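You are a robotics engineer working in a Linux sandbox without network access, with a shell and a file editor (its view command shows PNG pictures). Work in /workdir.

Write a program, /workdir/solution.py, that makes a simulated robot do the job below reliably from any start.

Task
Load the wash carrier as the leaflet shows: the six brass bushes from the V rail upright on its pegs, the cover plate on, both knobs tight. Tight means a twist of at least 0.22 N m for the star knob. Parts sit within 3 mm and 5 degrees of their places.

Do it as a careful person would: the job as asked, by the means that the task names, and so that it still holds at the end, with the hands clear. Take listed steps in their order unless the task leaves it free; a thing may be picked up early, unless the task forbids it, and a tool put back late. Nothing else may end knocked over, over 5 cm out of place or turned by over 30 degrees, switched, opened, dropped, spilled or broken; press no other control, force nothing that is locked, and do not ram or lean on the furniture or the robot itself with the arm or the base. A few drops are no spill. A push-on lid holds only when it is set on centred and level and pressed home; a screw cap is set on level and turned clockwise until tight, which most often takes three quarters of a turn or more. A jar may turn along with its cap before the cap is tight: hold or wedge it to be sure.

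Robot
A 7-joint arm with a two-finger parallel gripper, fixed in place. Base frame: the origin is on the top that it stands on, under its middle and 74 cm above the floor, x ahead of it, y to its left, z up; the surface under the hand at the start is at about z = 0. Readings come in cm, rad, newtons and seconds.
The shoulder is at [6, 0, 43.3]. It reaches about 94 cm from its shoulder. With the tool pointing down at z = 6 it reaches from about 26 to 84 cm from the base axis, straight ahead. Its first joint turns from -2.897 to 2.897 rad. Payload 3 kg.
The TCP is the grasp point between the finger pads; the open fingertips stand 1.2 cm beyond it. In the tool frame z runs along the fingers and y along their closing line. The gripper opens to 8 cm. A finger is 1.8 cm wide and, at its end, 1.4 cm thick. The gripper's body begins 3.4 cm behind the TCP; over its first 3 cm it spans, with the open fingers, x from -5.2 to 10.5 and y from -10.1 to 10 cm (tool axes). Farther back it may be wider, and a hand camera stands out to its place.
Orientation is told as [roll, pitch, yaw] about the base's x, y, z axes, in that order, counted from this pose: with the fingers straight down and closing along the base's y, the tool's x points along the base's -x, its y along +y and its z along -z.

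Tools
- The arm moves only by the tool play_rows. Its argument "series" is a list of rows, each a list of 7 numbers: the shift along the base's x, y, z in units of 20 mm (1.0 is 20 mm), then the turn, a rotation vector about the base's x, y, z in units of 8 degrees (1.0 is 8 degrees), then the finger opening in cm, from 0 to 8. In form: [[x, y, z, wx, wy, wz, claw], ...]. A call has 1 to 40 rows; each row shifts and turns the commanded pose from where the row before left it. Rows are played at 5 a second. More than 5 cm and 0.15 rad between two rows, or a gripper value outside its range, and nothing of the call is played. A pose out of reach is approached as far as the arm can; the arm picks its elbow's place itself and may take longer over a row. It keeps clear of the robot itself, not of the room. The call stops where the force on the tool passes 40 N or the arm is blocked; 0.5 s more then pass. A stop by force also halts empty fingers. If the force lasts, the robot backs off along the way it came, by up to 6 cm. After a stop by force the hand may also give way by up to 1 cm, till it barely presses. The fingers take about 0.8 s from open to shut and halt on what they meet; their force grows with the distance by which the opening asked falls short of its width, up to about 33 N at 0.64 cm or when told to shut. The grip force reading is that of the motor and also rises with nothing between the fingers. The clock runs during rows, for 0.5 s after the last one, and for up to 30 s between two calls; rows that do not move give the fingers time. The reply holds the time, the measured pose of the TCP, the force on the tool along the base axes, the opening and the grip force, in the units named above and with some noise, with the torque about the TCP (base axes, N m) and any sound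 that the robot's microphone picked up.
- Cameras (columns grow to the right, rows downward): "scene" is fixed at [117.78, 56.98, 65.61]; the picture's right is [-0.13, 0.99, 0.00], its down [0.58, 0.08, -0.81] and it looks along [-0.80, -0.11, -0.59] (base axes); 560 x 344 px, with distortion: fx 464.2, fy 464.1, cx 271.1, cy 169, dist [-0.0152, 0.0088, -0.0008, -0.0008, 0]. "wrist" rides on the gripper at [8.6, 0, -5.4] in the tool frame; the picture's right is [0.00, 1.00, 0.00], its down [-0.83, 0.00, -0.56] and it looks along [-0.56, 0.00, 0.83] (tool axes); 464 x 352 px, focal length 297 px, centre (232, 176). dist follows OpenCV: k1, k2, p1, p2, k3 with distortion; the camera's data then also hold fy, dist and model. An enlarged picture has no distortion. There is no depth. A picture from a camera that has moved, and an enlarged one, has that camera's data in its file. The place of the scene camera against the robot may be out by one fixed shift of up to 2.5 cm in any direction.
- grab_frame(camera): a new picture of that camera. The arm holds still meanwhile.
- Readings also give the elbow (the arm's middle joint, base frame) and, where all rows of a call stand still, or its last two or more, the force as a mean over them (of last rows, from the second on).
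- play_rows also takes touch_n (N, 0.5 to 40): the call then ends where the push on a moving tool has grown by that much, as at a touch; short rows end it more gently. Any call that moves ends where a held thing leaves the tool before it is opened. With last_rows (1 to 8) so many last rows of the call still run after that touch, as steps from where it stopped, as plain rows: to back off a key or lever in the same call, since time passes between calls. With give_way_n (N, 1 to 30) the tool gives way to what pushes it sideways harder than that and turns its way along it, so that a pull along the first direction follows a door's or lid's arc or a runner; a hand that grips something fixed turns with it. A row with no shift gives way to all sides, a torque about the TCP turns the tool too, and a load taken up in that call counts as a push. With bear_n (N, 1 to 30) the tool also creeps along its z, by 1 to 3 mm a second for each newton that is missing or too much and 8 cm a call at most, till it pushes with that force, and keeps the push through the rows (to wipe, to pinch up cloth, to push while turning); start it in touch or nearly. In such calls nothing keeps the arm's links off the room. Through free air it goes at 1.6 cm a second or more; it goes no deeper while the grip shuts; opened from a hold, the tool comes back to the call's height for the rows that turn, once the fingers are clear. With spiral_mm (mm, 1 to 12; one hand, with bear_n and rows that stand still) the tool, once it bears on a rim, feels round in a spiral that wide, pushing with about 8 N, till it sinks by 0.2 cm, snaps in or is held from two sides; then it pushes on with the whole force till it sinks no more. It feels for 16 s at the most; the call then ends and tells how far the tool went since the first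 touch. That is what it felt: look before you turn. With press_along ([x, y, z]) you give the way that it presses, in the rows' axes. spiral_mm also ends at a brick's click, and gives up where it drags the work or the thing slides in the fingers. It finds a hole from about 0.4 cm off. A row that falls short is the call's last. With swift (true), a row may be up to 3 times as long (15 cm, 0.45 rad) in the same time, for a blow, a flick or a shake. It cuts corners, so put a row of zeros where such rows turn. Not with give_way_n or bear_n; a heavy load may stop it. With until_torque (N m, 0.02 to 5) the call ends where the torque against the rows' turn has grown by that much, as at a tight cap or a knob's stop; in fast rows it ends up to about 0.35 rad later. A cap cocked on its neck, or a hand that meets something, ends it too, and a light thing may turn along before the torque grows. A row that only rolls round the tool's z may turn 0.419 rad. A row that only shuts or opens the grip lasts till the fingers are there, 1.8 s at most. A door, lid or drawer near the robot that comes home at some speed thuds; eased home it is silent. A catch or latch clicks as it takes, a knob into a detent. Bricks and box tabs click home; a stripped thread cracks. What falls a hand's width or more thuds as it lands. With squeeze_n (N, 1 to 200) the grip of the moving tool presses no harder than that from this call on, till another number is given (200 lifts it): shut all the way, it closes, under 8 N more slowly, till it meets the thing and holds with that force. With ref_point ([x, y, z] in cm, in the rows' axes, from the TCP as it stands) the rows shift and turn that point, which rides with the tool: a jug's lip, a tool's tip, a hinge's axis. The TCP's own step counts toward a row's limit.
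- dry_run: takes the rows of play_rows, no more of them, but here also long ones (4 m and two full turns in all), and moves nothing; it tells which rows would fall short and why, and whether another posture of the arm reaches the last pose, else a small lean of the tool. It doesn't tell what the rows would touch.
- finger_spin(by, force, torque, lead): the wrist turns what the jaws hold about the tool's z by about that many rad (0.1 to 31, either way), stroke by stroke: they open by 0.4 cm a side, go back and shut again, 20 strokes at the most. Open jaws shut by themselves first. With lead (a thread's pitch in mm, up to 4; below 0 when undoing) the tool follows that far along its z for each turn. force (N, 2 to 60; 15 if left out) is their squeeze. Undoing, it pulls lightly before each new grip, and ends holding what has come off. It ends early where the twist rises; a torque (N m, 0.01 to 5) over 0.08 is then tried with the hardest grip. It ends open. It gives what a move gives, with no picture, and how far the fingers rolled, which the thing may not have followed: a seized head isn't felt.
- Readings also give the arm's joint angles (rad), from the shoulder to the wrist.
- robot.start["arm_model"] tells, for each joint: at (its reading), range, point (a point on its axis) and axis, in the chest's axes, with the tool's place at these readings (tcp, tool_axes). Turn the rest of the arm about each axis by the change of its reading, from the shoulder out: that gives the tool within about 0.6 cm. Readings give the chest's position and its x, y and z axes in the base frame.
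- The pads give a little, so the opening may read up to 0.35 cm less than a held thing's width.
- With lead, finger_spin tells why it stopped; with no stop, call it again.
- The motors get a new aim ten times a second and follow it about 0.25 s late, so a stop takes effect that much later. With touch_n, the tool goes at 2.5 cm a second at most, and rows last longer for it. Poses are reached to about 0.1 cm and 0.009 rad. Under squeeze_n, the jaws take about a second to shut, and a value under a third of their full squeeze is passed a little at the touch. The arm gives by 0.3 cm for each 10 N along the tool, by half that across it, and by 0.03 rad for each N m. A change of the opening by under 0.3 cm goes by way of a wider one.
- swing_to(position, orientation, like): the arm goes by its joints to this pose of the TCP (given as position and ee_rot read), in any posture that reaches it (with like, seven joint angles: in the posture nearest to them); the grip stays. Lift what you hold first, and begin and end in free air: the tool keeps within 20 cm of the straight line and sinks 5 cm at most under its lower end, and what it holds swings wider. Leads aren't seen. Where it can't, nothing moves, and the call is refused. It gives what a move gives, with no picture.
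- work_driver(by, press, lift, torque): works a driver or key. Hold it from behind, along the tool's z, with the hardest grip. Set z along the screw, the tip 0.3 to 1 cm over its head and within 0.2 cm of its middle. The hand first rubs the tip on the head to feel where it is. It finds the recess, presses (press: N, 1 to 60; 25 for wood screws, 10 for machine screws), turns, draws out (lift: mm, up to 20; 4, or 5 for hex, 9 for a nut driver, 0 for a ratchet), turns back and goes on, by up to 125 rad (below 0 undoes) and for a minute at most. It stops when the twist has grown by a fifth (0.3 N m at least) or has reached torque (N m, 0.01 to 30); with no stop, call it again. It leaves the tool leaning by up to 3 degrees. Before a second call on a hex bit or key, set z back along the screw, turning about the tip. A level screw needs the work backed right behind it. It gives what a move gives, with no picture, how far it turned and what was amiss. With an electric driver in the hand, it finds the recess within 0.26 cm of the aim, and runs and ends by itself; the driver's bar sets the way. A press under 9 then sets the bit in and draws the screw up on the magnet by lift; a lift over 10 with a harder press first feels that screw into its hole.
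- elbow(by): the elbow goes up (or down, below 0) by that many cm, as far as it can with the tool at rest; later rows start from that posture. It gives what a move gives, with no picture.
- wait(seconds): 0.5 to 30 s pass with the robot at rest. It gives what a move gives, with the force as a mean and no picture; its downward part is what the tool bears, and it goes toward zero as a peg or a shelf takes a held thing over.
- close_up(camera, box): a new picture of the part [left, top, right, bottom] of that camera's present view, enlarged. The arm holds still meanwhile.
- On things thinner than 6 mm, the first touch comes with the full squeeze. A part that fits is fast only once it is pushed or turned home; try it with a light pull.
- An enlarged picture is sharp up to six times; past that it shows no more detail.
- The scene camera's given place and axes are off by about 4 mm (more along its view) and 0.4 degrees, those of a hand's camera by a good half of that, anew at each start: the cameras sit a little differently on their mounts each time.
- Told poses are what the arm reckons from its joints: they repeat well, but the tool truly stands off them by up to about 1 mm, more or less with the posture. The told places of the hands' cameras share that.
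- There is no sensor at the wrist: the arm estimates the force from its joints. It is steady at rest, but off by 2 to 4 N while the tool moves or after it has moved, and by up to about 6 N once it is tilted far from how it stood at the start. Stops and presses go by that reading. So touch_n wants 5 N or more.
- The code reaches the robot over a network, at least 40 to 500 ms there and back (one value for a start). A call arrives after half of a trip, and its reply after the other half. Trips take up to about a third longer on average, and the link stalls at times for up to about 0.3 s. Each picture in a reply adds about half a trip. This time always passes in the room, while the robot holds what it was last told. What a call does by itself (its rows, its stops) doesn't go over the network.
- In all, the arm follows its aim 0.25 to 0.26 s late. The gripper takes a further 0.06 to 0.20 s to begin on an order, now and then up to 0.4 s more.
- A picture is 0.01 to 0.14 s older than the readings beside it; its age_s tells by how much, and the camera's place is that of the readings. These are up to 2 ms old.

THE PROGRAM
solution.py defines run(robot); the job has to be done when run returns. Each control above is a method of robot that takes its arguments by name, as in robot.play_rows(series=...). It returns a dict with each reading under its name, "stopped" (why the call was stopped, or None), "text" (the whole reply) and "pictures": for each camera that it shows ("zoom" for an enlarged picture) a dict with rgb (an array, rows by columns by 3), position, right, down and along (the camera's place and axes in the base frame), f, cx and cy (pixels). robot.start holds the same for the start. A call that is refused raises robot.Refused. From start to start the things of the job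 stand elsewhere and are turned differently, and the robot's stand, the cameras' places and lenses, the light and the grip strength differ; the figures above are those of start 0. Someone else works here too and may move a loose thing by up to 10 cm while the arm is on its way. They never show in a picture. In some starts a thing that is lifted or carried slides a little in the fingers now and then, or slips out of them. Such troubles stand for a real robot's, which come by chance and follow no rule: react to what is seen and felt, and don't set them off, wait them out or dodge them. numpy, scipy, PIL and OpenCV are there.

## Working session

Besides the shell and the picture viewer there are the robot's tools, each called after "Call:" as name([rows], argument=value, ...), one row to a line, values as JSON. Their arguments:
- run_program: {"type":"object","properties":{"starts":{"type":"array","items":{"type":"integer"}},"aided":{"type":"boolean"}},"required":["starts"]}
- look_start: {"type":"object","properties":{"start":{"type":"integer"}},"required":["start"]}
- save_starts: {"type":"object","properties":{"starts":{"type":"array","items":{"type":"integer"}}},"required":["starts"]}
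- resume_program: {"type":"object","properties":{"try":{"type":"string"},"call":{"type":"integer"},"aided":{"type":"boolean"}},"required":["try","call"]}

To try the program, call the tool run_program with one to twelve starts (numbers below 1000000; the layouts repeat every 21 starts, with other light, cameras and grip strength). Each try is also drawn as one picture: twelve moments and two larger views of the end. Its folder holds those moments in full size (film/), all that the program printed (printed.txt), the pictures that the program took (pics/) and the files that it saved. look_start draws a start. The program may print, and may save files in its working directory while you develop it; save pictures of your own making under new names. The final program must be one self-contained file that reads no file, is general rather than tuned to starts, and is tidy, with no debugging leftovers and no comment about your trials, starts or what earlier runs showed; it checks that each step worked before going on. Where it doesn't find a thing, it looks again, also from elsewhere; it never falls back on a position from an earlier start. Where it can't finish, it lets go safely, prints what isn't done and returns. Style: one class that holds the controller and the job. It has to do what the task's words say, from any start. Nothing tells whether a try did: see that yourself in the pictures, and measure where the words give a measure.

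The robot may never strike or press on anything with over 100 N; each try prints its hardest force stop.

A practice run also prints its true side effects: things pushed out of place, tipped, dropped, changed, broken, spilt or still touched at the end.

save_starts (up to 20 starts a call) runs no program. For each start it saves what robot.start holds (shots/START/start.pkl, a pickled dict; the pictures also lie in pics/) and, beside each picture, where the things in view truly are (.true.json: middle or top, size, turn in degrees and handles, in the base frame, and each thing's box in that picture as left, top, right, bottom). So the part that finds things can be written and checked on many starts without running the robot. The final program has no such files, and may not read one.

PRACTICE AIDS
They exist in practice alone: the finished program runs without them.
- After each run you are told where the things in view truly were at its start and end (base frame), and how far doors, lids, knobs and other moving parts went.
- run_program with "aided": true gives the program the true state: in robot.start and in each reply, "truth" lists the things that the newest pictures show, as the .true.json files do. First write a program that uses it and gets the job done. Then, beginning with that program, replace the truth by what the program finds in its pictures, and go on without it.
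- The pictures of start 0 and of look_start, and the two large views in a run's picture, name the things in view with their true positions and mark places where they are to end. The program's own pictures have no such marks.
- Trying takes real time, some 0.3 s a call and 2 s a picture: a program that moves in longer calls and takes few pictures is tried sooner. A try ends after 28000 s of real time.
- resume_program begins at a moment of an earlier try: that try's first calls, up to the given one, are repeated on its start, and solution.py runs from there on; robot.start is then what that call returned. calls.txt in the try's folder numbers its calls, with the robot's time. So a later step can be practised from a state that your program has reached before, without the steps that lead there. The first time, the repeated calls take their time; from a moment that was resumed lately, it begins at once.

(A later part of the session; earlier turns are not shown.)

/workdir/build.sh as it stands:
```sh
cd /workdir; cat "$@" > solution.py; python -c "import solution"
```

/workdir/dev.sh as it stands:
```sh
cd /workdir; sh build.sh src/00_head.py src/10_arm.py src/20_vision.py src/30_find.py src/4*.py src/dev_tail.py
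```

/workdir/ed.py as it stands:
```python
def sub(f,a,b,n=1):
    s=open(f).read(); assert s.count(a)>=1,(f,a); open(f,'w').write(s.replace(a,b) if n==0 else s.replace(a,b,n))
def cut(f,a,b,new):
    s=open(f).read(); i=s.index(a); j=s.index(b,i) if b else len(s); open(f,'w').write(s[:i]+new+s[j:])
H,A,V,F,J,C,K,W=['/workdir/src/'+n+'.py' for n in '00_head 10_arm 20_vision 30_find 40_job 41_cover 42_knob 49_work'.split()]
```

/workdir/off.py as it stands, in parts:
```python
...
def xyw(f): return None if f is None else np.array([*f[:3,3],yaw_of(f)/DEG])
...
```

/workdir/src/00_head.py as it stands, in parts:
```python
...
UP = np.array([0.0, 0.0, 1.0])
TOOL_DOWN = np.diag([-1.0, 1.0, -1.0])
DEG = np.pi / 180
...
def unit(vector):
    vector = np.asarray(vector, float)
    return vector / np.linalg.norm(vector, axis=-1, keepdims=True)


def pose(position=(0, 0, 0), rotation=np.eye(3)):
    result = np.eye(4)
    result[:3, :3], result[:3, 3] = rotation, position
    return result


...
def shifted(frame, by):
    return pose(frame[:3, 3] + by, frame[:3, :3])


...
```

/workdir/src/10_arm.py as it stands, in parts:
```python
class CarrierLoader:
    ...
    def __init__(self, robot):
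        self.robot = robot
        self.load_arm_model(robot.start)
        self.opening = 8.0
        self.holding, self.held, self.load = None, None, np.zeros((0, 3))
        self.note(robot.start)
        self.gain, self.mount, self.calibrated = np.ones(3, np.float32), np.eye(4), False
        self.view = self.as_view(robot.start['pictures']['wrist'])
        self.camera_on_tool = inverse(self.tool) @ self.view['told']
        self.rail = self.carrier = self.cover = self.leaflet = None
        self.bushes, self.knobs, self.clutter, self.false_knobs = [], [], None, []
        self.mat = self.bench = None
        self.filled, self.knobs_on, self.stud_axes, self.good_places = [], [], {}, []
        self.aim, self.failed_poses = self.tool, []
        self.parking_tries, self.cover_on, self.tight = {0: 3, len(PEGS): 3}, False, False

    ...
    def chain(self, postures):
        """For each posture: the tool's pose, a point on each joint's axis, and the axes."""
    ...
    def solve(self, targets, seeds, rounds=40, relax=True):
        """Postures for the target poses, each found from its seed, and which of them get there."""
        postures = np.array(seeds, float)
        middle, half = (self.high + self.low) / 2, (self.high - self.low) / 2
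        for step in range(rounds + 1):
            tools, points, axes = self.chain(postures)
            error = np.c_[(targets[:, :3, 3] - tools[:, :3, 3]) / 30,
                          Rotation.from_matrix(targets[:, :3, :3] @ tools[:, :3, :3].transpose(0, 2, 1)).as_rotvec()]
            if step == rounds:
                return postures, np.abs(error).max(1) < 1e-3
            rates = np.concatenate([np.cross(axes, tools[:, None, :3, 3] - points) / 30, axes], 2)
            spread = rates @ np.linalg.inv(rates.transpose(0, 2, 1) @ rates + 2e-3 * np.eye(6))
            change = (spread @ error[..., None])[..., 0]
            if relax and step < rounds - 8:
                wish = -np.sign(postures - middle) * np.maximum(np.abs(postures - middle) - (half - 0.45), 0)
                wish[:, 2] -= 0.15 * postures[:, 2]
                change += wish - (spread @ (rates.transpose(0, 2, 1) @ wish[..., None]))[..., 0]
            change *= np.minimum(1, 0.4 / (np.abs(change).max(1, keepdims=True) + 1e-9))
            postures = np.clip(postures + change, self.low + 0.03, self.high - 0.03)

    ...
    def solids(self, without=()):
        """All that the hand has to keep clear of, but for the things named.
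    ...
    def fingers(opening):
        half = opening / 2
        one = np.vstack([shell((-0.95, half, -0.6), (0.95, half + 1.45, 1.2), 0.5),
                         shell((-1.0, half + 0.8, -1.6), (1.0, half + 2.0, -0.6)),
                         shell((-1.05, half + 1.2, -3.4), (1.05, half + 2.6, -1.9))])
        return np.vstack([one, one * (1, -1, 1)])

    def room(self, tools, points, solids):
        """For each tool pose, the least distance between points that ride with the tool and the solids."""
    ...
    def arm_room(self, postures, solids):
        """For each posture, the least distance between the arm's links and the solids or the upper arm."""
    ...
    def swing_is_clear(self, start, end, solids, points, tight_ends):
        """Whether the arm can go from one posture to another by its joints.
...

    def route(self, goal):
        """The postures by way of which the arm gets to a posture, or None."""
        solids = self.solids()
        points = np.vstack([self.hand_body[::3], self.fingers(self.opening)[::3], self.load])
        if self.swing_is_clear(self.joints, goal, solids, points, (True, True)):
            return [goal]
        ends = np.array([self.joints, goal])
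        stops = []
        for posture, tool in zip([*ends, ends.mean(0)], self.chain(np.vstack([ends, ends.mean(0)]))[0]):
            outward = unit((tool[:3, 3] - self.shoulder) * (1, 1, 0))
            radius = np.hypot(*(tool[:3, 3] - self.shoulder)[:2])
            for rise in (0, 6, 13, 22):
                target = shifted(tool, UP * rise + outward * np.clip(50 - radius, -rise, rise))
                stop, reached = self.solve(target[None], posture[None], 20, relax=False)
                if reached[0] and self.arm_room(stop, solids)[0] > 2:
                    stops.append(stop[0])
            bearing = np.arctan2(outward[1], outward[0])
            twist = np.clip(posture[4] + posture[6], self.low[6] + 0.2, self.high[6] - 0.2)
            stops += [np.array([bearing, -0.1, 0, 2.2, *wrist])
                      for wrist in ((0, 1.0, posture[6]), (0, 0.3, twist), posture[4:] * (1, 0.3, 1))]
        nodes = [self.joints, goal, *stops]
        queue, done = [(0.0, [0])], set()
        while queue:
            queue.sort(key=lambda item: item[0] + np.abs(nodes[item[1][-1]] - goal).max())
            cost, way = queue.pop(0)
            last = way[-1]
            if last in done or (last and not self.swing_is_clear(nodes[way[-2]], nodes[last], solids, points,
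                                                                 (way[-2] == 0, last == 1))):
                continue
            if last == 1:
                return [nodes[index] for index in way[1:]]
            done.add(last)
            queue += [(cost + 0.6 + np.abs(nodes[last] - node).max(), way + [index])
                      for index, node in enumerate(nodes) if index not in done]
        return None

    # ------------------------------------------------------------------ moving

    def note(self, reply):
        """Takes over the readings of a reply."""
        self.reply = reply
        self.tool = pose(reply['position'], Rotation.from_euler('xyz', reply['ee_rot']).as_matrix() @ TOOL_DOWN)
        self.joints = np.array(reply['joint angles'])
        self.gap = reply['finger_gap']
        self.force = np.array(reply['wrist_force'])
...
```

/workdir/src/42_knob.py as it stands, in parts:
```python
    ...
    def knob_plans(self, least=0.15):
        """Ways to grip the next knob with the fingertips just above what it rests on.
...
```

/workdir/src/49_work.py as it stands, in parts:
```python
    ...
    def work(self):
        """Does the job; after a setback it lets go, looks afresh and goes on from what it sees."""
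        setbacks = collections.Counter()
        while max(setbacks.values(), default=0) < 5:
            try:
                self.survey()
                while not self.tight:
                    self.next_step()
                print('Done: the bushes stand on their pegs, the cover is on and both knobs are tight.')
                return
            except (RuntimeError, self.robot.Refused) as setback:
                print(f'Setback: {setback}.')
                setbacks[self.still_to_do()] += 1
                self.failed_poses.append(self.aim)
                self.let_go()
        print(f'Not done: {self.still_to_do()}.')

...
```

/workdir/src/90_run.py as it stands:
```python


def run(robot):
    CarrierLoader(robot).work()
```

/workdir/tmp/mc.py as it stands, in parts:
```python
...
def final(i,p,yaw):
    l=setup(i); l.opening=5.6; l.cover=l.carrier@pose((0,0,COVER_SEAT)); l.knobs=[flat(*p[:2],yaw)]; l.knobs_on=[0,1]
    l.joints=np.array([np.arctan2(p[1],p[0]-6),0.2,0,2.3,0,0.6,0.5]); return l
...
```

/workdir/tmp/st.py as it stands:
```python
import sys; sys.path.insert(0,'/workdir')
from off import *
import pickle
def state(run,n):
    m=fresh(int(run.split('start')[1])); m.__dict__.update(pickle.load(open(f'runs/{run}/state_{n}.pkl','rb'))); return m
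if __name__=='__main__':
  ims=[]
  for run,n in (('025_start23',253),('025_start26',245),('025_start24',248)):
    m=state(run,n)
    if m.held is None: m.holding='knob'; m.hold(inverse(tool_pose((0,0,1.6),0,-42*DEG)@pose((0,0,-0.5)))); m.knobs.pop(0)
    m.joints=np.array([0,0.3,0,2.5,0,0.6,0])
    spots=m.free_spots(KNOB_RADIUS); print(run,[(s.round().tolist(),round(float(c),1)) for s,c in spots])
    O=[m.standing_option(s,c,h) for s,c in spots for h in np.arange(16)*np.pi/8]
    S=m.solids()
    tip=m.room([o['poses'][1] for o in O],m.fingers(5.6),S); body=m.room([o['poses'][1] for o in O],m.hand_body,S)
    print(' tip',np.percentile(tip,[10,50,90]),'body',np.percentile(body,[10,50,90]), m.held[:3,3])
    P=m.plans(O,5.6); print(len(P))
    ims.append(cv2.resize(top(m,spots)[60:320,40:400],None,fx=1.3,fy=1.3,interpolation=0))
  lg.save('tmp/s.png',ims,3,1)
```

```bash
cd /workdir && sed -n 109,135p runs/030_start9/log.txt | cut -c1-200; cat > tmp/r9.py <<'E'
import sys; sys.path.insert(0,'tmp')
from st import *
m=state('030_start9',51)
m.tool=pose((31.03,-7.1,16.62),Rotation.from_euler('xyz',np.array([-0.11,27.5,-90.07])*DEG).as_matrix()@TOOL_DOWN)
m.joints=m.solve(m.tool[None],np.array([[-0.42,0,0.03,2.94,0.88,0.58,0.34]]))[0][0]
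print(m.joints,[xyw(k) for k in m.knobs])
P=m.knob_plans()
S=m.solids(); pts=np.vstack([m.hand_body[::3], m.fingers(m.opening)[::3], m.load])
print('here',m.arm_room(m.joints[None],S),m.room([m.tool],pts,S))
for p in P[:30]:
    t=time.process_time(); r=m.route(p['posture'])
    print('%.1f'%p['cost'],p['posture'],p['poses'][0][:3,3],m.arm_room(p['posture'][None],S),m.room([p['poses'][0]],pts,S),None if r is None else len(r),'%.1f'%(time.process_time()-t))
E
python tmp/r9.py
```

```text
    SETBACK the next knob is out of reach
== 51 let_go ()
52 131s play_ grip<release  p [31.03, -7.1, 16.62] r [ -0.11  27.5  -90.07] f [0.6, -1.4, -0.5] gap 7.12 0.0 
53 136s play_ let_go<method {'touch_n': 20} p [31.04, -7.04, 26.67] r [ -0.11  27.5  -90.07] f [1.2, 0.1, -2.9] gap 7.12 0.1 
== 53 survey ()
54 138s play_ survey<method  p [31.04, -7.02, 36.68] r [ -0.11  27.5  -90.07] f [2.4, 0.5, -1.8] gap 7.12 0.1 
    plans look_from 12 9 0.1s cost 1.1 room 12.7 [-0.25 -0.71 -0.05  2.57 -0.45  1.53 -1.  ]
55 141s swing look_from<survey  p [31.07, -16.79, 49.17] r [-0.11 27.39 45.09] f [-3.7, -2.7, -2.6] gap 7.12 0.1 
    plans look_from 12 10 0.1s cost 0.5 room 25.0 [-0.56  0.64 -0.02  1.02 -0.46  1.58 -1.35]
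57 145s swing look_from<survey  p [60.78, -46.45, 49.18] r [-0.17 27.27 44.92] f [-1.7, -0.9, -1.3] gap 7.12 0.1 
    best find_leaflet 0.97
    fit find_leaflet 0.92 [ 48.94 -25.75   0.  ] -44.76 by [-0.83  0.75  0.  ]
    fit fit_cover 0.98 [ 54.92 -67.95   0.  ] 138.41 by [-0.08  0.05  0.  ]
    fit fit_carrier 1.00 [ 27.31 -41.35   0.  ] -42.78 by [-0.19  0.15  0.  ]
    best find_rim 0.05
    best find_rim 0.04
    best find_rim 0.07
    best find_rim 0.04
    best find_rim 0.02
    best find_rim 0.03
== 58 put_knob_on (0,)
    plans look_from 32 30 0.2s cost 0.6 room 5.2 [-1.23  0.18 -0.05  2.64 -0.31  0.77 -0.23]
59 153s swing look_from<locate_knob  p [12.62, -32.56, 16.68] r [  0.29  27.22 -44.92] f [0.1, -1.1, -1.3] gap 7.12 0.0 
    fit recognise_knob 1.00 [  8.96 -28.9    0.01] 9.01 by [-0.04 -0.06  0.01]
    fit recognise_knob 0.83 [  9.44 -29.26   0.65] -170.08 by [-0.94  0.58 -0.06]
    fit recognise_knob 0.38 [ 10.92 -28.84   1.87] -82.04 by [ 0.01 -0.07  0.07]
    fit recognise_knob 0.69 [  8.96 -28.91   2.98] -171.00 by [-0.04 -0.06  0.78]
[-0.4   0.    0.    2.94  0.88  0.58  0.34] [array([30.84, -2.12,  0.  , 22.22]), array([  9., -29.,   0.,   0.])]
here [4.19] [3.99]
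3.8 [ 0.29  0.13  0.02  2.95 -1.37  0.54 -0.12] [29.41  4.48 13.48] [4.13] [5.67] None 1.1
3.8 [ 1.28  0.45 -0.76  2.89  1.8   0.18 -3.02] [30.69 -1.44 12.59] [5.33] [1.89] None 1.9
4.2 [ 0.21  0.05 -0.13  2.98 -1.52  0.51 -0.21] [30.52 -0.65 14.89] [3.38] [4.61] None 1.5
4.3 [ 1.43  0.57 -0.76  2.85  2.25  0.14 -0.5 ] [30.11 -0.95 12.62] [6.82] [4.36] None 1.1
4.3 [ 0.19  0.03 -0.18  2.99 -1.55  0.51 -0.24] [30.84 -2.12 15.29] [3.31] [3.35] None 1.7
4.3 [ 1.69  0.71 -1.03  2.93  1.86  0.49 -3.1 ] [30.58 -1.48 12.59] [3.83] [3.36] None 1.7
4.3 [ 1.6   0.64 -0.83  2.9   1.96  0.23 -3.1 ] [30.32 -0.84 12.62] [4.28] [4.69] None 1.6
4.5 [ 0.84  0.37 -0.44  2.8   2.23  0.02 -0.8 ] [30.47 -1.53 12.59] [8.] [5.16] None 1.2
4.5 [ 0.16  0.04 -0.3   2.97 -1.99  0.32 -0.3 ] [30.84 -2.12 15.26] [3.59] [4.55] None 1.9
4.5 [ 0.72  0.36 -0.33  2.78  2.21 -0.03 -0.61] [30.58 -1.48 12.59] [8.38] [3.52] None 1.3
4.6 [ 1.7   0.84 -1.16  2.94  1.8   0.78 -3.13] [30.84 -2.12 12.5 ] [4.33] [1.86] None 1.7
4.7 [ 0.32  0.07 -0.21  3.   -1.67  0.37 -0.19] [28.85  2.76 14.18] [3.06] [4.01] None 1.4
4.7 [ 0.26  0.04 -0.33  2.99 -1.76  0.35 -0.29] [30.4  -1.03 15.02] [3.27] [4.4] None 1.8
4.7 [ 0.25  0.03 -0.37  2.98 -1.78  0.34 -0.32] [30.84 -2.12 15.26] [3.4] [4.36] None 1.9
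4.7 [ 1.42  0.43 -0.84  2.89  2.11  0.04 -0.48] [30.84 -2.12 15.2 ] [6.19] [5.12] None 1.2
4.7 [ 0.25  0.18 -0.26  2.93 -1.89  0.34 -0.08] [30.1  -0.31 12.6 ] [4.74] [4.23] None 1.6
4.7 [ 0.16  0.04 -0.26  2.98 -1.97  0.33 -0.27] [30.22 -1.13 15.02] [3.35] [3.84] None 2.0
4.8 [ 0.62  0.22 -0.25  2.86  2.01 -0.09 -0.63] [30.84 -2.12 15.11] [6.19] [4.48] None 1.3
4.8 [ 1.14  0.47 -0.51  2.84  1.92 -0.03 -3.04] [30.55 -0.77 12.62] [6.57] [3.27] None 1.5
4.8 [ 1.43  0.42 -0.82  2.89  2.14  0.03 -0.48] [30.4  -1.42 15.09] [6.21] [4.65] None 1.3
4.8 [ 0.64  0.22 -0.25  2.86  2.05 -0.09 -0.65] [30.62 -1.77 15.08] [6.26] [4.89] None 1.3
4.9 [ 0.33  0.23  0.02  2.83  2.03 -0.16 -0.5 ] [30.84 -2.12 15.11] [6.78] [2.96] None 1.2
4.9 [ 1.75  0.67 -0.93  2.93  2.09  0.16 -0.19] [30.84 -2.12 15.26] [3.76] [4.48] None 1.0
5.0 [ 1.79  0.62 -1.19  2.99  1.7   0.44 -3.02] [30.84 -2.12 15.11] [3.18] [2.72] None 1.6
5.0 [ 0.71  0.23 -0.28  2.85  2.15 -0.09 -0.7 ] [29.84 -0.53 14.98] [6.39] [4.87] None 1.2
5.0 [ 0.36  0.23  0.01  2.83  2.07 -0.16 -0.52] [30.68 -1.73 15.08] [6.88] [3.3] None 1.2
5.0 [ 1.7   0.8  -1.15  2.94  1.8   0.74 -3.13] [30.65 -1.66 12.5 ] [4.22] [2.32] None 1.7
5.0 [ 1.82  0.78 -1.31  2.98  1.67  0.75 -3.06] [30.84 -2.12 15.  ] [3.8] [1.87] None 1.5
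5.0 [ 1.82  0.78 -1.31  2.98  1.67  0.75 -3.06] [30.84 -2.12 15.  ] [3.8] [1.87] None 1.5
5.0 [ 1.82  0.78 -1.31  2.98  1.67  0.75 -3.06] [30.84 -2.12 15.  ] [3.8] [1.87] None 1.2
```

```bash
cd /workdir && cat > tmp/r9b.py <<'E'
exec(open('tmp/r9.py').read().split("for p in P")[0])
orig=m.swing_is_clear
def sc(start,end,solids,points,tight):
    r=orig(start,end,solids,points,tight)
    postures = np.linspace(start, end, int(np.abs(end - start).max() / 0.05) + 4)
    tools=m.chain(postures)[0]
    ends = tools[[0, -1], :3, 3]
    distances = np.linalg.norm(tools[:, None, :3, 3] - np.linspace(*ends, 30), axis=2)
    print(r,tight,ends[0].round(),ends[1].round(),end,'dev %.1f'%distances.min(1).max(),'sink %.1f'%(tools[:,2,3].min()-ends[:,2].min()),'arm %.1f'%m.arm_room(postures,solids).min(),'hand %.1f'%m.room(tools,points,solids).min())
    return r
m.swing_is_clear=sc
m.route(P[0]['posture'])
E
python tmp/r9b.py | cut -c1-190 | head -70
```

```text
[-0.4   0.    0.    2.94  0.88  0.58  0.34] [array([30.84, -2.12,  0.  , 22.22]), array([  9., -29.,   0.,   0.])]
here [4.19] [3.99]
False (True, True) [31. -7. 17.] [29.  4. 13.] [ 0.29  0.13  0.02  2.95 -1.37  0.54 -0.12] dev 1.4 sink 0.0 arm 4.1 hand 1.0
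False (True, True) [31. -7. 17.] [29.  4. 13.] [ 0.29  0.13  0.02  2.95 -1.37  0.54 -0.12] dev 1.4 sink 0.0 arm 4.1 hand 1.0
True (True, False) [31. -7. 17.] [31. -7. 17.] [-0.4   0.    0.    2.94  0.88  0.58  0.34] dev 0.0 sink 0.0 arm 4.2 hand 4.0
False (True, False) [31. -7. 17.] [ 56. -14.  43.] [-0.28 -0.1   0.    2.2   0.    1.    0.34] dev 3.8 sink 0.0 arm 4.2 hand 1.1
True (True, False) [31. -7. 17.] [ 66. -17.  54.] [-0.28 -0.1   0.    2.2   0.    0.3   1.22] dev 6.8 sink 0.0 arm 4.2 hand 3.4
False (True, False) [31. -7. 17.] [29.  4. 13.] [ 0.29  0.13  0.02  2.95 -1.37  0.54 -0.12] dev 1.4 sink 0.0 arm 4.1 hand 1.0
False (True, False) [31. -7. 17.] [57. 10. 43.] [ 0.19 -0.1   0.    2.2   0.    1.   -0.12] dev 4.9 sink 0.0 arm -5.4 hand -8.2
False (True, False) [31. -7. 17.] [29. -2. 15.] [-0.05  0.07  0.01  2.94 -0.24  0.56  0.11] dev 0.3 sink 0.0 arm 4.1 hand 1.1
False (True, False) [31. -7. 17.] [35. -2. 21.] [-0.07 -0.05  0.04  2.79 -0.16  0.83  0.02] dev 1.1 sink 0.0 arm 4.2 hand 0.1
False (True, False) [31. -7. 17.] [42. -3. 28.] [-0.08 -0.07  0.05  2.54 -0.13  1.09 -0.02] dev 2.0 sink 0.0 arm 4.2 hand -1.4
False (True, False) [31. -7. 17.] [58. -4. 43.] [-0.08 -0.1   0.    2.2   0.    1.    0.11] dev 3.8 sink 0.0 arm 3.8 hand -1.7
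False (True, False) [31. -7. 17.] [69. -5. 54.] [-0.08 -0.1   0.    2.2   0.    0.3  -0.14] dev 7.7 sink 0.0 arm 3.0 hand -5.1
False (True, False) [31. -7. 17.] [70. -4. 57.] [-0.08 -0.1   0.    2.2  -0.24  0.17  0.11] dev 9.0 sink 0.0 arm 1.9 hand -6.9
True (True, False) [31. -7. 17.] [37. -9. 23.] [-0.39 -0.11 -0.04  2.81  0.65  0.76  0.6 ] dev 0.4 sink 0.0 arm 4.2 hand 3.9
False (True, False) [31. -7. 17.] [35.  6. 19.] [ 0.28 -0.06  0.05  2.9  -1.    0.63 -0.53] dev 1.2 sink 0.0 arm 4.2 hand -0.3
True (True, False) [31. -7. 17.] [ 44. -11.  30.] [-0.4  -0.13 -0.03  2.59  0.53  0.96  0.77] dev 1.5 sink 0.0 arm 4.2 hand 3.3
False (True, False) [31. -7. 17.] [ 52. -13.  39.] [-0.41 -0.03 -0.02  2.23  0.47  1.2   0.92] dev 3.4 sink 0.0 arm 4.2 hand 2.1
False (False, True) [31. -7. 17.] [29.  4. 13.] [ 0.29  0.13  0.02  2.95 -1.37  0.54 -0.12] dev 1.4 sink 0.0 arm 4.1 hand 1.0
False (False, False) [31. -7. 17.] [ 56. -14.  43.] [-0.28 -0.1   0.    2.2   0.    1.    0.34] dev 3.8 sink 0.0 arm 4.2 hand 1.1
False (False, False) [31. -7. 17.] [29.  4. 13.] [ 0.29  0.13  0.02  2.95 -1.37  0.54 -0.12] dev 1.4 sink 0.0 arm 4.1 hand 1.0
False (False, False) [31. -7. 17.] [57. 10. 43.] [ 0.19 -0.1   0.    2.2   0.    1.   -0.12] dev 4.9 sink 0.0 arm -5.4 hand -8.2
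False (False, False) [31. -7. 17.] [29. -2. 15.] [-0.05  0.07  0.01  2.94 -0.24  0.56  0.11] dev 0.3 sink 0.0 arm 4.1 hand 1.1
False (False, False) [31. -7. 17.] [42. -3. 28.] [-0.08 -0.07  0.05  2.54 -0.13  1.09 -0.02] dev 2.0 sink 0.0 arm 4.2 hand -1.4
False (False, False) [31. -7. 17.] [58. -4. 43.] [-0.08 -0.1   0.    2.2   0.    1.    0.11] dev 3.8 sink 0.0 arm 3.8 hand -1.7
False (False, False) [31. -7. 17.] [69. -5. 54.] [-0.08 -0.1   0.    2.2   0.    0.3  -0.14] dev 7.7 sink 0.0 arm 3.0 hand -5.1
False (False, False) [31. -7. 17.] [70. -4. 57.] [-0.08 -0.1   0.    2.2  -0.24  0.17  0.11] dev 9.0 sink 0.0 arm 1.9 hand -6.9
False (False, True) [ 66. -17.  54.] [29.  4. 13.] [ 0.29  0.13  0.02  2.95 -1.37  0.54 -0.12] dev 10.5 sink 0.0 arm 2.2 hand -3.1
False (False, False) [ 66. -17.  54.] [29.  4. 13.] [ 0.29  0.13  0.02  2.95 -1.37  0.54 -0.12] dev 10.5 sink 0.0 arm 2.2 hand -3.1
False (False, False) [31. -7. 17.] [35. -2. 21.] [-0.07 -0.05  0.04  2.79 -0.16  0.83  0.02] dev 1.1 sink 0.0 arm 4.2 hand 0.1
False (False, True) [37. -9. 23.] [29.  4. 13.] [ 0.29  0.13  0.02  2.95 -1.37  0.54 -0.12] dev 1.8 sink 0.0 arm 3.8 hand -0.4
True (False, False) [37. -9. 23.] [ 56. -14.  43.] [-0.28 -0.1   0.    2.2   0.    1.    0.34] dev 1.8 sink 0.0 arm 6.7 hand 3.7
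False (False, False) [37. -9. 23.] [29.  4. 13.] [ 0.29  0.13  0.02  2.95 -1.37  0.54 -0.12] dev 1.8 sink 0.0 arm 3.8 hand -0.4
False (False, False) [37. -9. 23.] [29. -2. 15.] [-0.05  0.07  0.01  2.94 -0.24  0.56  0.11] dev 0.4 sink 0.0 arm 4.1 hand -0.1
False (False, False) [37. -9. 23.] [35. -2. 21.] [-0.07 -0.05  0.04  2.79 -0.16  0.83  0.02] dev 0.2 sink 0.0 arm 4.2 hand -0.5
False (False, False) [37. -9. 23.] [42. -3. 28.] [-0.08 -0.07  0.05  2.54 -0.13  1.09 -0.02] dev 1.0 sink 0.0 arm 4.5 hand 0.4
False (False, False) [37. -9. 23.] [58. -4. 43.] [-0.08 -0.1   0.    2.2   0.    1.    0.11] dev 2.1 sink 0.0 arm 3.8 hand -1.7
False (False, False) [37. -9. 23.] [70. -4. 57.] [-0.08 -0.1   0.    2.2  -0.24  0.17  0.11] dev 7.6 sink 0.0 arm 1.9 hand -6.9
False (False, False) [31. -7. 17.] [35.  6. 19.] [ 0.28 -0.06  0.05  2.9  -1.    0.63 -0.53] dev 1.2 sink 0.0 arm 4.2 hand -0.3
False (False, False) [37. -9. 23.] [35.  6. 19.] [ 0.28 -0.06  0.05  2.9  -1.    0.63 -0.53] dev 1.7 sink 0.0 arm 4.9 hand -1.1
False (False, True) [ 44. -11.  30.] [29.  4. 13.] [ 0.29  0.13  0.02  2.95 -1.37  0.54 -0.12] dev 2.6 sink 0.0 arm 2.7 hand -1.6
False (False, False) [ 44. -11.  30.] [29.  4. 13.] [ 0.29  0.13  0.02  2.95 -1.37  0.54 -0.12] dev 2.6 sink 0.0 arm 2.7 hand -1.6
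False (False, False) [ 44. -11.  30.] [29. -2. 15.] [-0.05  0.07  0.01  2.94 -0.24  0.56  0.11] dev 1.3 sink 0.0 arm 4.1 hand -1.7
False (False, False) [37. -9. 23.] [57. 10. 43.] [ 0.19 -0.1   0.    2.2   0.    1.   -0.12] dev 3.4 sink 0.0 arm -5.4 hand -8.2
False (False, False) [ 44. -11.  30.] [70. -4. 57.] [-0.08 -0.1   0.    2.2  -0.24  0.17  0.11] dev 6.5 sink 0.0 arm 1.9 hand -6.9
False (False, False) [37. -9. 23.] [69. -5. 54.] [-0.08 -0.1   0.    2.2   0.    0.3  -0.14] dev 6.1 sink 0.0 arm 3.0 hand -5.1
False (False, False) [ 44. -11.  30.] [35.  6. 19.] [ 0.28 -0.06  0.05  2.9  -1.    0.63 -0.53] dev 1.9 sink 0.0 arm 4.4 hand -1.1
False (False, False) [ 44. -11.  30.] [35. -2. 21.] [-0.07 -0.05  0.04  2.79 -0.16  0.83  0.02] dev 0.5 sink 0.0 arm 4.2 hand -0.3
True (True, False) [31. -7. 17.] [ 65. -21.  55.] [-0.28 -0.1   0.    2.2   0.88  0.18  0.34] dev 7.0 sink 0.0 arm 4.2 hand 3.6
False (True, False) [31. -7. 17.] [66. 17. 53.] [ 0.19 -0.1   0.    2.2  -1.37  0.16 -0.12] dev 12.3 sink 0.0 arm -7.9 hand -15.4
False (False, False) [ 44. -11.  30.] [42. -3. 28.] [-0.08 -0.07  0.05  2.54 -0.13  1.09 -0.02] dev 0.3 sink 0.0 arm 4.5 hand 1.1
False (False, False) [ 44. -11.  30.] [58. -4. 43.] [-0.08 -0.1   0.    2.2   0.    1.    0.11] dev 1.2 sink 0.0 arm 3.8 hand -1.7
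False (False, False) [31. -7. 17.] [ 52. -13.  39.] [-0.41 -0.03 -0.02  2.23  0.47  1.2   0.92] dev 3.4 sink 0.0 arm 4.2 hand 2.1
False (True, False) [31. -7. 17.] [68. 12. 54.] [ 0.19 -0.1   0.    2.2   0.    0.3  -1.49] dev 9.5 sink 0.0 arm -6.4 hand -15.1
True (False, False) [ 44. -11.  30.] [ 52. -13.  39.] [-0.41 -0.03 -0.02  2.23  0.47  1.2   0.92] dev 0.3 sink 0.0 arm 11.0 hand 5.2
False (False, False) [ 44. -11.  30.] [57. 10. 43.] [ 0.19 -0.1   0.    2.2   0.    1.   -0.12] dev 2.2 sink 0.0 arm -5.4 hand -8.2
False (False, False) [ 44. -11.  30.] [69. -5. 54.] [-0.08 -0.1   0.    2.2   0.    0.3  -0.14] dev 4.9 sink 0.0 arm 3.0 hand -5.1
False (False, True) [ 56. -14.  43.] [29.  4. 13.] [ 0.29  0.13  0.02  2.95 -1.37  0.54 -0.12] dev 5.8 sink 0.0 arm 1.5 hand -2.0
False (False, False) [ 56. -14.  43.] [29.  4. 13.] [ 0.29  0.13  0.02  2.95 -1.37  0.54 -0.12] dev 5.8 sink 0.0 arm 1.5 hand -2.0
False (False, False) [ 56. -14.  43.] [35.  6. 19.] [ 0.28 -0.06  0.05  2.9  -1.    0.63 -0.53] dev 3.8 sink 0.0 arm 1.1 hand -1.4
False (False, True) [ 65. -21.  55.] [29.  4. 13.] [ 0.29  0.13  0.02  2.95 -1.37  0.54 -0.12] dev 12.8 sink 0.0 arm 2.6 hand -2.4
False (False, False) [ 65. -21.  55.] [29.  4. 13.] [ 0.29  0.13  0.02  2.95 -1.37  0.54 -0.12] dev 12.8 sink 0.0 arm 2.6 hand -2.4
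False (False, False) [ 65. -21.  55.] [57. 10. 43.] [ 0.19 -0.1   0.    2.2   0.    1.   -0.12] dev 5.6 sink 0.0 arm -5.4 hand -9.0
False (False, False) [ 65. -21.  55.] [29. -2. 15.] [-0.05  0.07  0.01  2.94 -0.24  0.56  0.11] dev 9.6 sink 0.0 arm 2.7 hand -2.0
False (False, False) [ 65. -21.  55.] [35. -2. 21.] [-0.07 -0.05  0.04  2.79 -0.16  0.83  0.02] dev 8.6 sink 0.0 arm 4.2 hand -1.2
False (False, False) [ 65. -21.  55.] [42. -3. 28.] [-0.08 -0.07  0.05  2.54 -0.13  1.09 -0.02] dev 8.2 sink 0.0 arm 4.5 hand 0.2
False (False, False) [ 65. -21.  55.] [58. -4. 43.] [-0.08 -0.1   0.    2.2   0.    1.    0.11] dev 4.6 sink 0.0 arm 3.8 hand -2.5
False (False, False) [ 65. -21.  55.] [69. -5. 54.] [-0.08 -0.1   0.    2.2   0.    0.3  -0.14] dev 1.0 sink 0.0 arm 3.0 hand -5.1
False (False, False) [ 65. -21.  55.] [70. -4. 57.] [-0.08 -0.1   0.    2.2  -0.24  0.17  0.11] dev 1.2 sink 0.0 arm 1.9 hand -6.9
```

```bash
cd /workdir && cp -r src old/src_030 && cat > tmp/e1.py <<'E'
from ed import *
s=open(A).read()
a=s.index("    def route(self, goal):"); b=s.index("    # ------------------------------------------------------------------ moving")
new='''    def route(self, goal):
        """The postures by way of which the arm gets to a posture, or None."""
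        solids = self.solids()
        points = np.vstack([self.hand_body[::3], self.fingers(self.opening)[::3], self.load])
        if self.swing_is_clear(self.joints, goal, solids, points, (True, True)):
            return [goal]
        for stops in (self.raised_stops, self.scattered_stops):
            stops = stops(np.array([self.joints, goal]))
            free = (self.arm_room(stops, solids) > 2) & (self.room(self.chain(stops)[0], points, solids) > 3)
            way = self.way_through([self.joints, goal, *stops[free][:30]], solids, points)
            if way:
                return way
        return None

    def raised_stops(self, ends):
        """Postures above two postures and above the one midway between them."""
        stops, postures = [], np.vstack([ends, ends.mean(0)])
        for posture, tool in zip(postures, self.chain(postures)[0]):
            outward = unit((tool[:3, 3] - self.shoulder) * (1, 1, 0))
            radius = np.hypot(*(tool[:3, 3] - self.shoulder)[:2])
            for rise in (0, 6, 13, 22):
                target = shifted(tool, UP * rise + outward * np.clip(50 - radius, -rise, rise))
                stop, reached = self.solve(target[None], posture[None], 20, relax=False)
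                stops += list(stop[reached])
            bearing = np.arctan2(outward[1], outward[0])
            twist = np.clip(posture[4] + posture[6], self.low[6] + 0.2, self.high[6] - 0.2)
            stops += [np.array([bearing, -0.1, 0, 2.2, *wrist])
                      for wrist in ((0, 1.0, posture[6]), (0, 0.3, twist), posture[4:] * (1, 0.3, 1))]
        return np.array(stops)

    def scattered_stops(self, ends):
        """Postures strewn about the straight way between two postures."""
        shares = self.dice.uniform(-0.1, 1.1, (400, 1)).clip(0, 1)
        offsets = self.dice.normal(0, (0.3, 0.25, 0.2, 0.25, 0.5, 0.4, 0.7), (400, 7))
        return np.clip(ends[0] + shares * (ends[1] - ends[0]) + offsets, self.low + 0.1, self.high - 0.1)

    def way_through(self, nodes, solids, points):
        """The shortest chain of clear swings that leads from the first of some postures to the second, or None."""
        queue, done = [(0.0, [0])], set()
        while queue:
            queue.sort(key=lambda item: item[0] + np.abs(nodes[item[1][-1]] - nodes[1]).max())
            cost, way = queue.pop(0)
            last = way[-1]
            if last in done or (last and not self.swing_is_clear(nodes[way[-2]], nodes[last], solids, points,
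                                                                 (way[-2] == 0, last == 1))):
                continue
            if last == 1:
                return [nodes[index] for index in way[1:]]
            done.add(last)
            queue += [(cost + 0.6 + np.abs(nodes[last] - node).max(), way + [index])
                      for index, node in enumerate(nodes) if index not in done]
        return None

'''
open(A,'w').write(s[:a]+new+s[b:])
sub(A,"self.aim, self.failed_poses = self.tool, []","self.aim, self.failed_poses, self.dice = self.tool, [], np.random.default_rng(0)")
sub(W,"default=0) < 5","default=0) < 8")
E
python tmp/e1.py && sh dev.sh && python tmp/r9.py | cut -c1-150
```

```text
[-0.4   0.    0.    2.94  0.88  0.58  0.34] [array([30.84, -2.12,  0.  , 22.22]), array([  9., -29.,   0.,   0.])]
here [4.19] [3.99]
3.8 [ 0.29  0.13  0.02  2.95 -1.37  0.54 -0.12] [29.41  4.48 13.48] [4.13] [5.67] 3 1.8
3.8 [ 1.28  0.45 -0.76  2.89  1.8   0.18 -3.02] [30.69 -1.44 12.59] [5.33] [1.89] 4 4.4
4.2 [ 0.21  0.05 -0.13  2.98 -1.52  0.51 -0.21] [30.52 -0.65 14.89] [3.38] [4.61] 4 3.0
4.3 [ 1.43  0.57 -0.76  2.85  2.25  0.14 -0.5 ] [30.11 -0.95 12.62] [6.82] [4.36] 3 1.1
4.3 [ 0.19  0.03 -0.18  2.99 -1.55  0.51 -0.24] [30.84 -2.12 15.29] [3.31] [3.35] None 3.1
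4.3 [ 1.69  0.71 -1.03  2.93  1.86  0.49 -3.1 ] [30.58 -1.48 12.59] [3.83] [3.36] 3 5.1
4.3 [ 1.6   0.64 -0.83  2.9   1.96  0.23 -3.1 ] [30.32 -0.84 12.62] [4.28] [4.69] 3 2.3
4.5 [ 0.84  0.37 -0.44  2.8   2.23  0.02 -0.8 ] [30.47 -1.53 12.59] [8.] [5.16] 3 2.0
4.5 [ 0.16  0.04 -0.3   2.97 -1.99  0.32 -0.3 ] [30.84 -2.12 15.26] [3.59] [4.55] None 3.8
4.5 [ 0.72  0.36 -0.33  2.78  2.21 -0.03 -0.61] [30.58 -1.48 12.59] [8.38] [3.52] 3 2.3
4.6 [ 1.7   0.84 -1.16  2.94  1.8   0.78 -3.13] [30.84 -2.12 12.5 ] [4.33] [1.86] 4 4.0
4.7 [ 0.32  0.07 -0.21  3.   -1.67  0.37 -0.19] [28.85  2.76 14.18] [3.06] [4.01] 2 1.6
4.7 [ 0.26  0.04 -0.33  2.99 -1.76  0.35 -0.29] [30.4  -1.03 15.02] [3.27] [4.4] 4 5.5
4.7 [ 0.25  0.03 -0.37  2.98 -1.78  0.34 -0.32] [30.84 -2.12 15.26] [3.4] [4.36] None 4.0
4.7 [ 1.42  0.43 -0.84  2.89  2.11  0.04 -0.48] [30.84 -2.12 15.2 ] [6.19] [5.12] 3 2.6
4.7 [ 0.25  0.18 -0.26  2.93 -1.89  0.34 -0.08] [30.1  -0.31 12.6 ] [4.74] [4.23] None 4.2
4.7 [ 0.16  0.04 -0.26  2.98 -1.97  0.33 -0.27] [30.22 -1.13 15.02] [3.35] [3.84] 3 3.9
4.8 [ 0.62  0.22 -0.25  2.86  2.01 -0.09 -0.63] [30.84 -2.12 15.11] [6.19] [4.48] 3 3.0
4.8 [ 1.14  0.47 -0.51  2.84  1.92 -0.03 -3.04] [30.55 -0.77 12.62] [6.57] [3.27] 4 3.6
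4.8 [ 1.43  0.42 -0.82  2.89  2.14  0.03 -0.48] [30.4  -1.42 15.09] [6.21] [4.65] 3 2.2
4.8 [ 0.64  0.22 -0.25  2.86  2.05 -0.09 -0.65] [30.62 -1.77 15.08] [6.26] [4.89] 4 4.3
4.9 [ 0.33  0.23  0.02  2.83  2.03 -0.16 -0.5 ] [30.84 -2.12 15.11] [6.78] [2.96] 3 2.5
4.9 [ 1.75  0.67 -0.93  2.93  2.09  0.16 -0.19] [30.84 -2.12 15.26] [3.76] [4.48] 2 1.5
5.0 [ 1.79  0.62 -1.19  2.99  1.7   0.44 -3.02] [30.84 -2.12 15.11] [3.18] [2.72] 4 4.5
5.0 [ 0.71  0.23 -0.28  2.85  2.15 -0.09 -0.7 ] [29.84 -0.53 14.98] [6.39] [4.87] 3 2.1
5.0 [ 0.36  0.23  0.01  2.83  2.07 -0.16 -0.52] [30.68 -1.73 15.08] [6.88] [3.3] 3 1.5
5.0 [ 1.7   0.8  -1.15  2.94  1.8   0.74 -3.13] [30.65 -1.66 12.5 ] [4.22] [2.32] 4 2.8
5.0 [ 1.82  0.78 -1.31  2.98  1.67  0.75 -3.06] [30.84 -2.12 15.  ] [3.8] [1.87] 4 4.7
5.0 [ 1.82  0.78 -1.31  2.98  1.67  0.75 -3.06] [30.84 -2.12 15.  ] [3.8] [1.87] 3 3.0
5.0 [ 1.82  0.78 -1.31  2.98  1.67  0.75 -3.06] [30.84 -2.12 15.  ] [3.8] [1.87] 3 3.2
```

```bash
cd /workdir && cat > tmp/e2.py <<'E'
from ed import *
sub(A,"""        for stops in (self.raised_stops, self.scattered_stops):
            stops = stops(np.array([self.joints, goal]))
            free = (self.arm_room(stops, solids) > 2) & (self.room(self.chain(stops)[0], points, solids) > 3)
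""","""        for find_stops, least in ((self.raised_stops, 1.0), (self.scattered_stops, 3.0)):
            stops = find_stops(np.array([self.joints, goal]))
            free = (self.arm_room(stops, solids) > 2) & (self.room(self.chain(stops)[0], points, solids) > least)
""")
sub(A,"spread = rates @ np.linalg.inv","damped = rates @ np.linalg.inv")
sub(A,"change = (spread @ error","change = (damped @ error")
sub(A,"wish - (spread @ (rates","wish - (damped @ (rates")
E
python tmp/e2.py; cat build.sh dev.sh; cat src/00_head.py src/10_arm.py src/20_vision.py src/30_find.py src/4*.py src/90_run.py > tmp/final.py; awk 'length>120{print FILENAME": "FNR": "$0}' src/[0-9]*.py; python -m pyflakes tmp/final.py 2>&1 | head; python - <<'E'
import re,ast
s=open('/workdir/tmp/final.py').read()
t=ast.parse(s)
names=set()
for n in ast.walk(t):
    if isinstance(n,ast.FunctionDef): names.add(n.name)
    if isinstance(n,ast.Attribute) and isinstance(n.ctx,ast.Store): names.add(n.attr)
for n in t.body:
    if isinstance(n,ast.Assign):
        for x in ast.walk(n.targets[0]):
            if isinstance(x,ast.Name): names.add(x.id)
    if isinstance(n,(ast.Import,ast.ImportFrom)):
        for a in n.names: names.add(a.asname or a.name)
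for n in sorted(names):
    c=len(re.findall(r'\b'+n+r'\b',s))
    if c<2: print('unused',n)
# locals never read
for f in ast.walk(t):
    if isinstance(f,ast.FunctionDef):
        st={x.id for x in ast.walk(f) if isinstance(x,ast.Name) and isinstance(x.ctx,ast.Store)}|{a.arg for a in f.args.args}
        ld={x.id for x in ast.walk(f) if isinstance(x,ast.Name) and isinstance(x.ctx,ast.Load)}
        u=[x for x in st-ld if not x.startswith('_')]
        if u: print(f.name,u)
        sh=st&{n.name for n in t.body if isinstance(n,ast.FunctionDef)}
        if sh: print('shadow',f.name,sh)
for a in ('reply','force','view','stopped','good_places'):
    print(a,len(re.findall(r'self\.'+a+r'\b',s)))
E
sed -n 68,88p src/10_arm.py
```

```text
cd /workdir; cat "$@" > solution.py; python -c "import solution"
cd /workdir; sh build.sh src/00_head.py src/10_arm.py src/20_vision.py src/30_find.py src/4*.py src/dev_tail.py
src/20_vision.py: 9:         parts = [((-1.3, half - 0.2, -0.9), (1.3, half + 1.8, 1.5)), ((-1.4, half + 0.5, -1.6), (1.4, half + 2.3, -0.4)),
src/20_vision.py: 63:                 outline = cv2.convexHull(np.clip(self.project(view, corners[ahead]), -3e4, 3e4).round().astype(np.int32))
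src/20_vision.py: 74:             seen[seen] = distance_to(solids, points[seen][:, None] + steps[..., None] * unit(way)[:, None]).min(1) > 0.25
src/20_vision.py: 294:             points = np.linspace(UP * bottom, UP * top, 10)[1:-1, None] + corners[[sideways.argmin(), sideways.argmax()]]
src/30_find.py: 178:         grown = [(frame, half + 0.6, radius) for frame, half, radius in self.solids(('table', 'carrier', 'rail', 'plate'))]
src/30_find.py: 247:         other = (self.chart(views, 1.5, 'mat', solids=grown) < -0.3) & (self.chart(views, 1.5, 'dark', solids=grown) < 0)
src/40_job.py: 31:                             'cover': ([(self.cover_outline, blueness)], (0.3, 0.05, 0.3, 0.03, 0.1, 0.02))}[self.holding]
src/40_job.py: 62:         outside = self.uncovered(view, [] if self.held is None else [post(self.tool @ self.held, (0, 0), *BODY[self.holding])])
src/40_job.py: 191:         plan = self.go(self.plans([{'cost': cost, 'heading': heading, 'poses': [shifted(tool_at(heading), UP * rise), tool_at(heading)]}
src/41_cover.py: 20:         view = self.look_from(place(self.cover, (0, 0, COVER_THICKNESS)), 33, outward + np.pi + span(np.pi, np.pi / 4)[1:],
src/41_cover.py: 52:                             'poses': [shifted(start, UP * 6), start, shifted(start, UP * (COVER_SEAT + 6 - self.cover[2, 3])),
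src/41_cover.py: 102:         view = self.look_from(place(self.carrier, (0, 0, CARRIER_TOP)), 31, heading + np.array([0, 1, -1, 2]) * np.pi / 2, cost=2.0)
src/42_knob.py: 93:                 cost = 12 * abs(needed - np.clip(needed, -29 * DEG, MOST_LEAN['knob'])) + abs(knob[:3, 2] @ grasp[:3, 1])
src/42_knob.py: 100:             for first, second in ((back * 3 + UP * 1.5, UP), (UP * 4.5, UP), (back * 4.5, back), (back * (5, 5, 2), UP)):
src/42_knob.py: 165:         """Checks that a knob has come onto a stud, and notes the stud's axis by it: later looks then give its height."""
python3.13: No module named pyflakes
unused __init__
room ['self']
reply 1
force 1
view 8
stopped 6
good_places 4
                wish = -np.sign(postures - middle) * np.maximum(np.abs(postures - middle) - (half - 0.45), 0)
                wish[:, 2] -= 0.15 * postures[:, 2]
                change += wish - (damped @ (rates.transpose(0, 2, 1) @ wish[..., None]))[..., 0]
            change *= np.minimum(1, 0.4 / (np.abs(change).max(1, keepdims=True) + 1e-9))
            postures = np.clip(postures + change, self.low + 0.03, self.high - 0.03)

    def seeds(self, target):
        """Some postures from which to look for a way to reach a pose."""
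        offset = target[:3, 3] - self.shoulder
        bearing = np.arctan2(offset[1], offset[0])
        twist = wrap(bearing - np.arctan2(-target[0, 1], target[1, 1]) + 0.8) - 0.8
        reach = np.clip((np.hypot(*offset[:2]) - 30) / 50, 0, 1)
        plain = np.array([bearing, 0.2 + reach, 0, 2.6 - 1.6 * reach, 0, 0.6, twist])
        found = [self.joints, plain]
        for side in (-1, 1):
            for roll in (1.3, 2.4):
                seed = plain + side * np.array([-0.3, 0, 0.3, 0, roll, 0, 0])
                seed[6] = wrap(twist - side * roll + 0.8) - 0.8
                found.append(seed)
        return np.clip(found, self.low + 0.2, self.high - 0.2)
```

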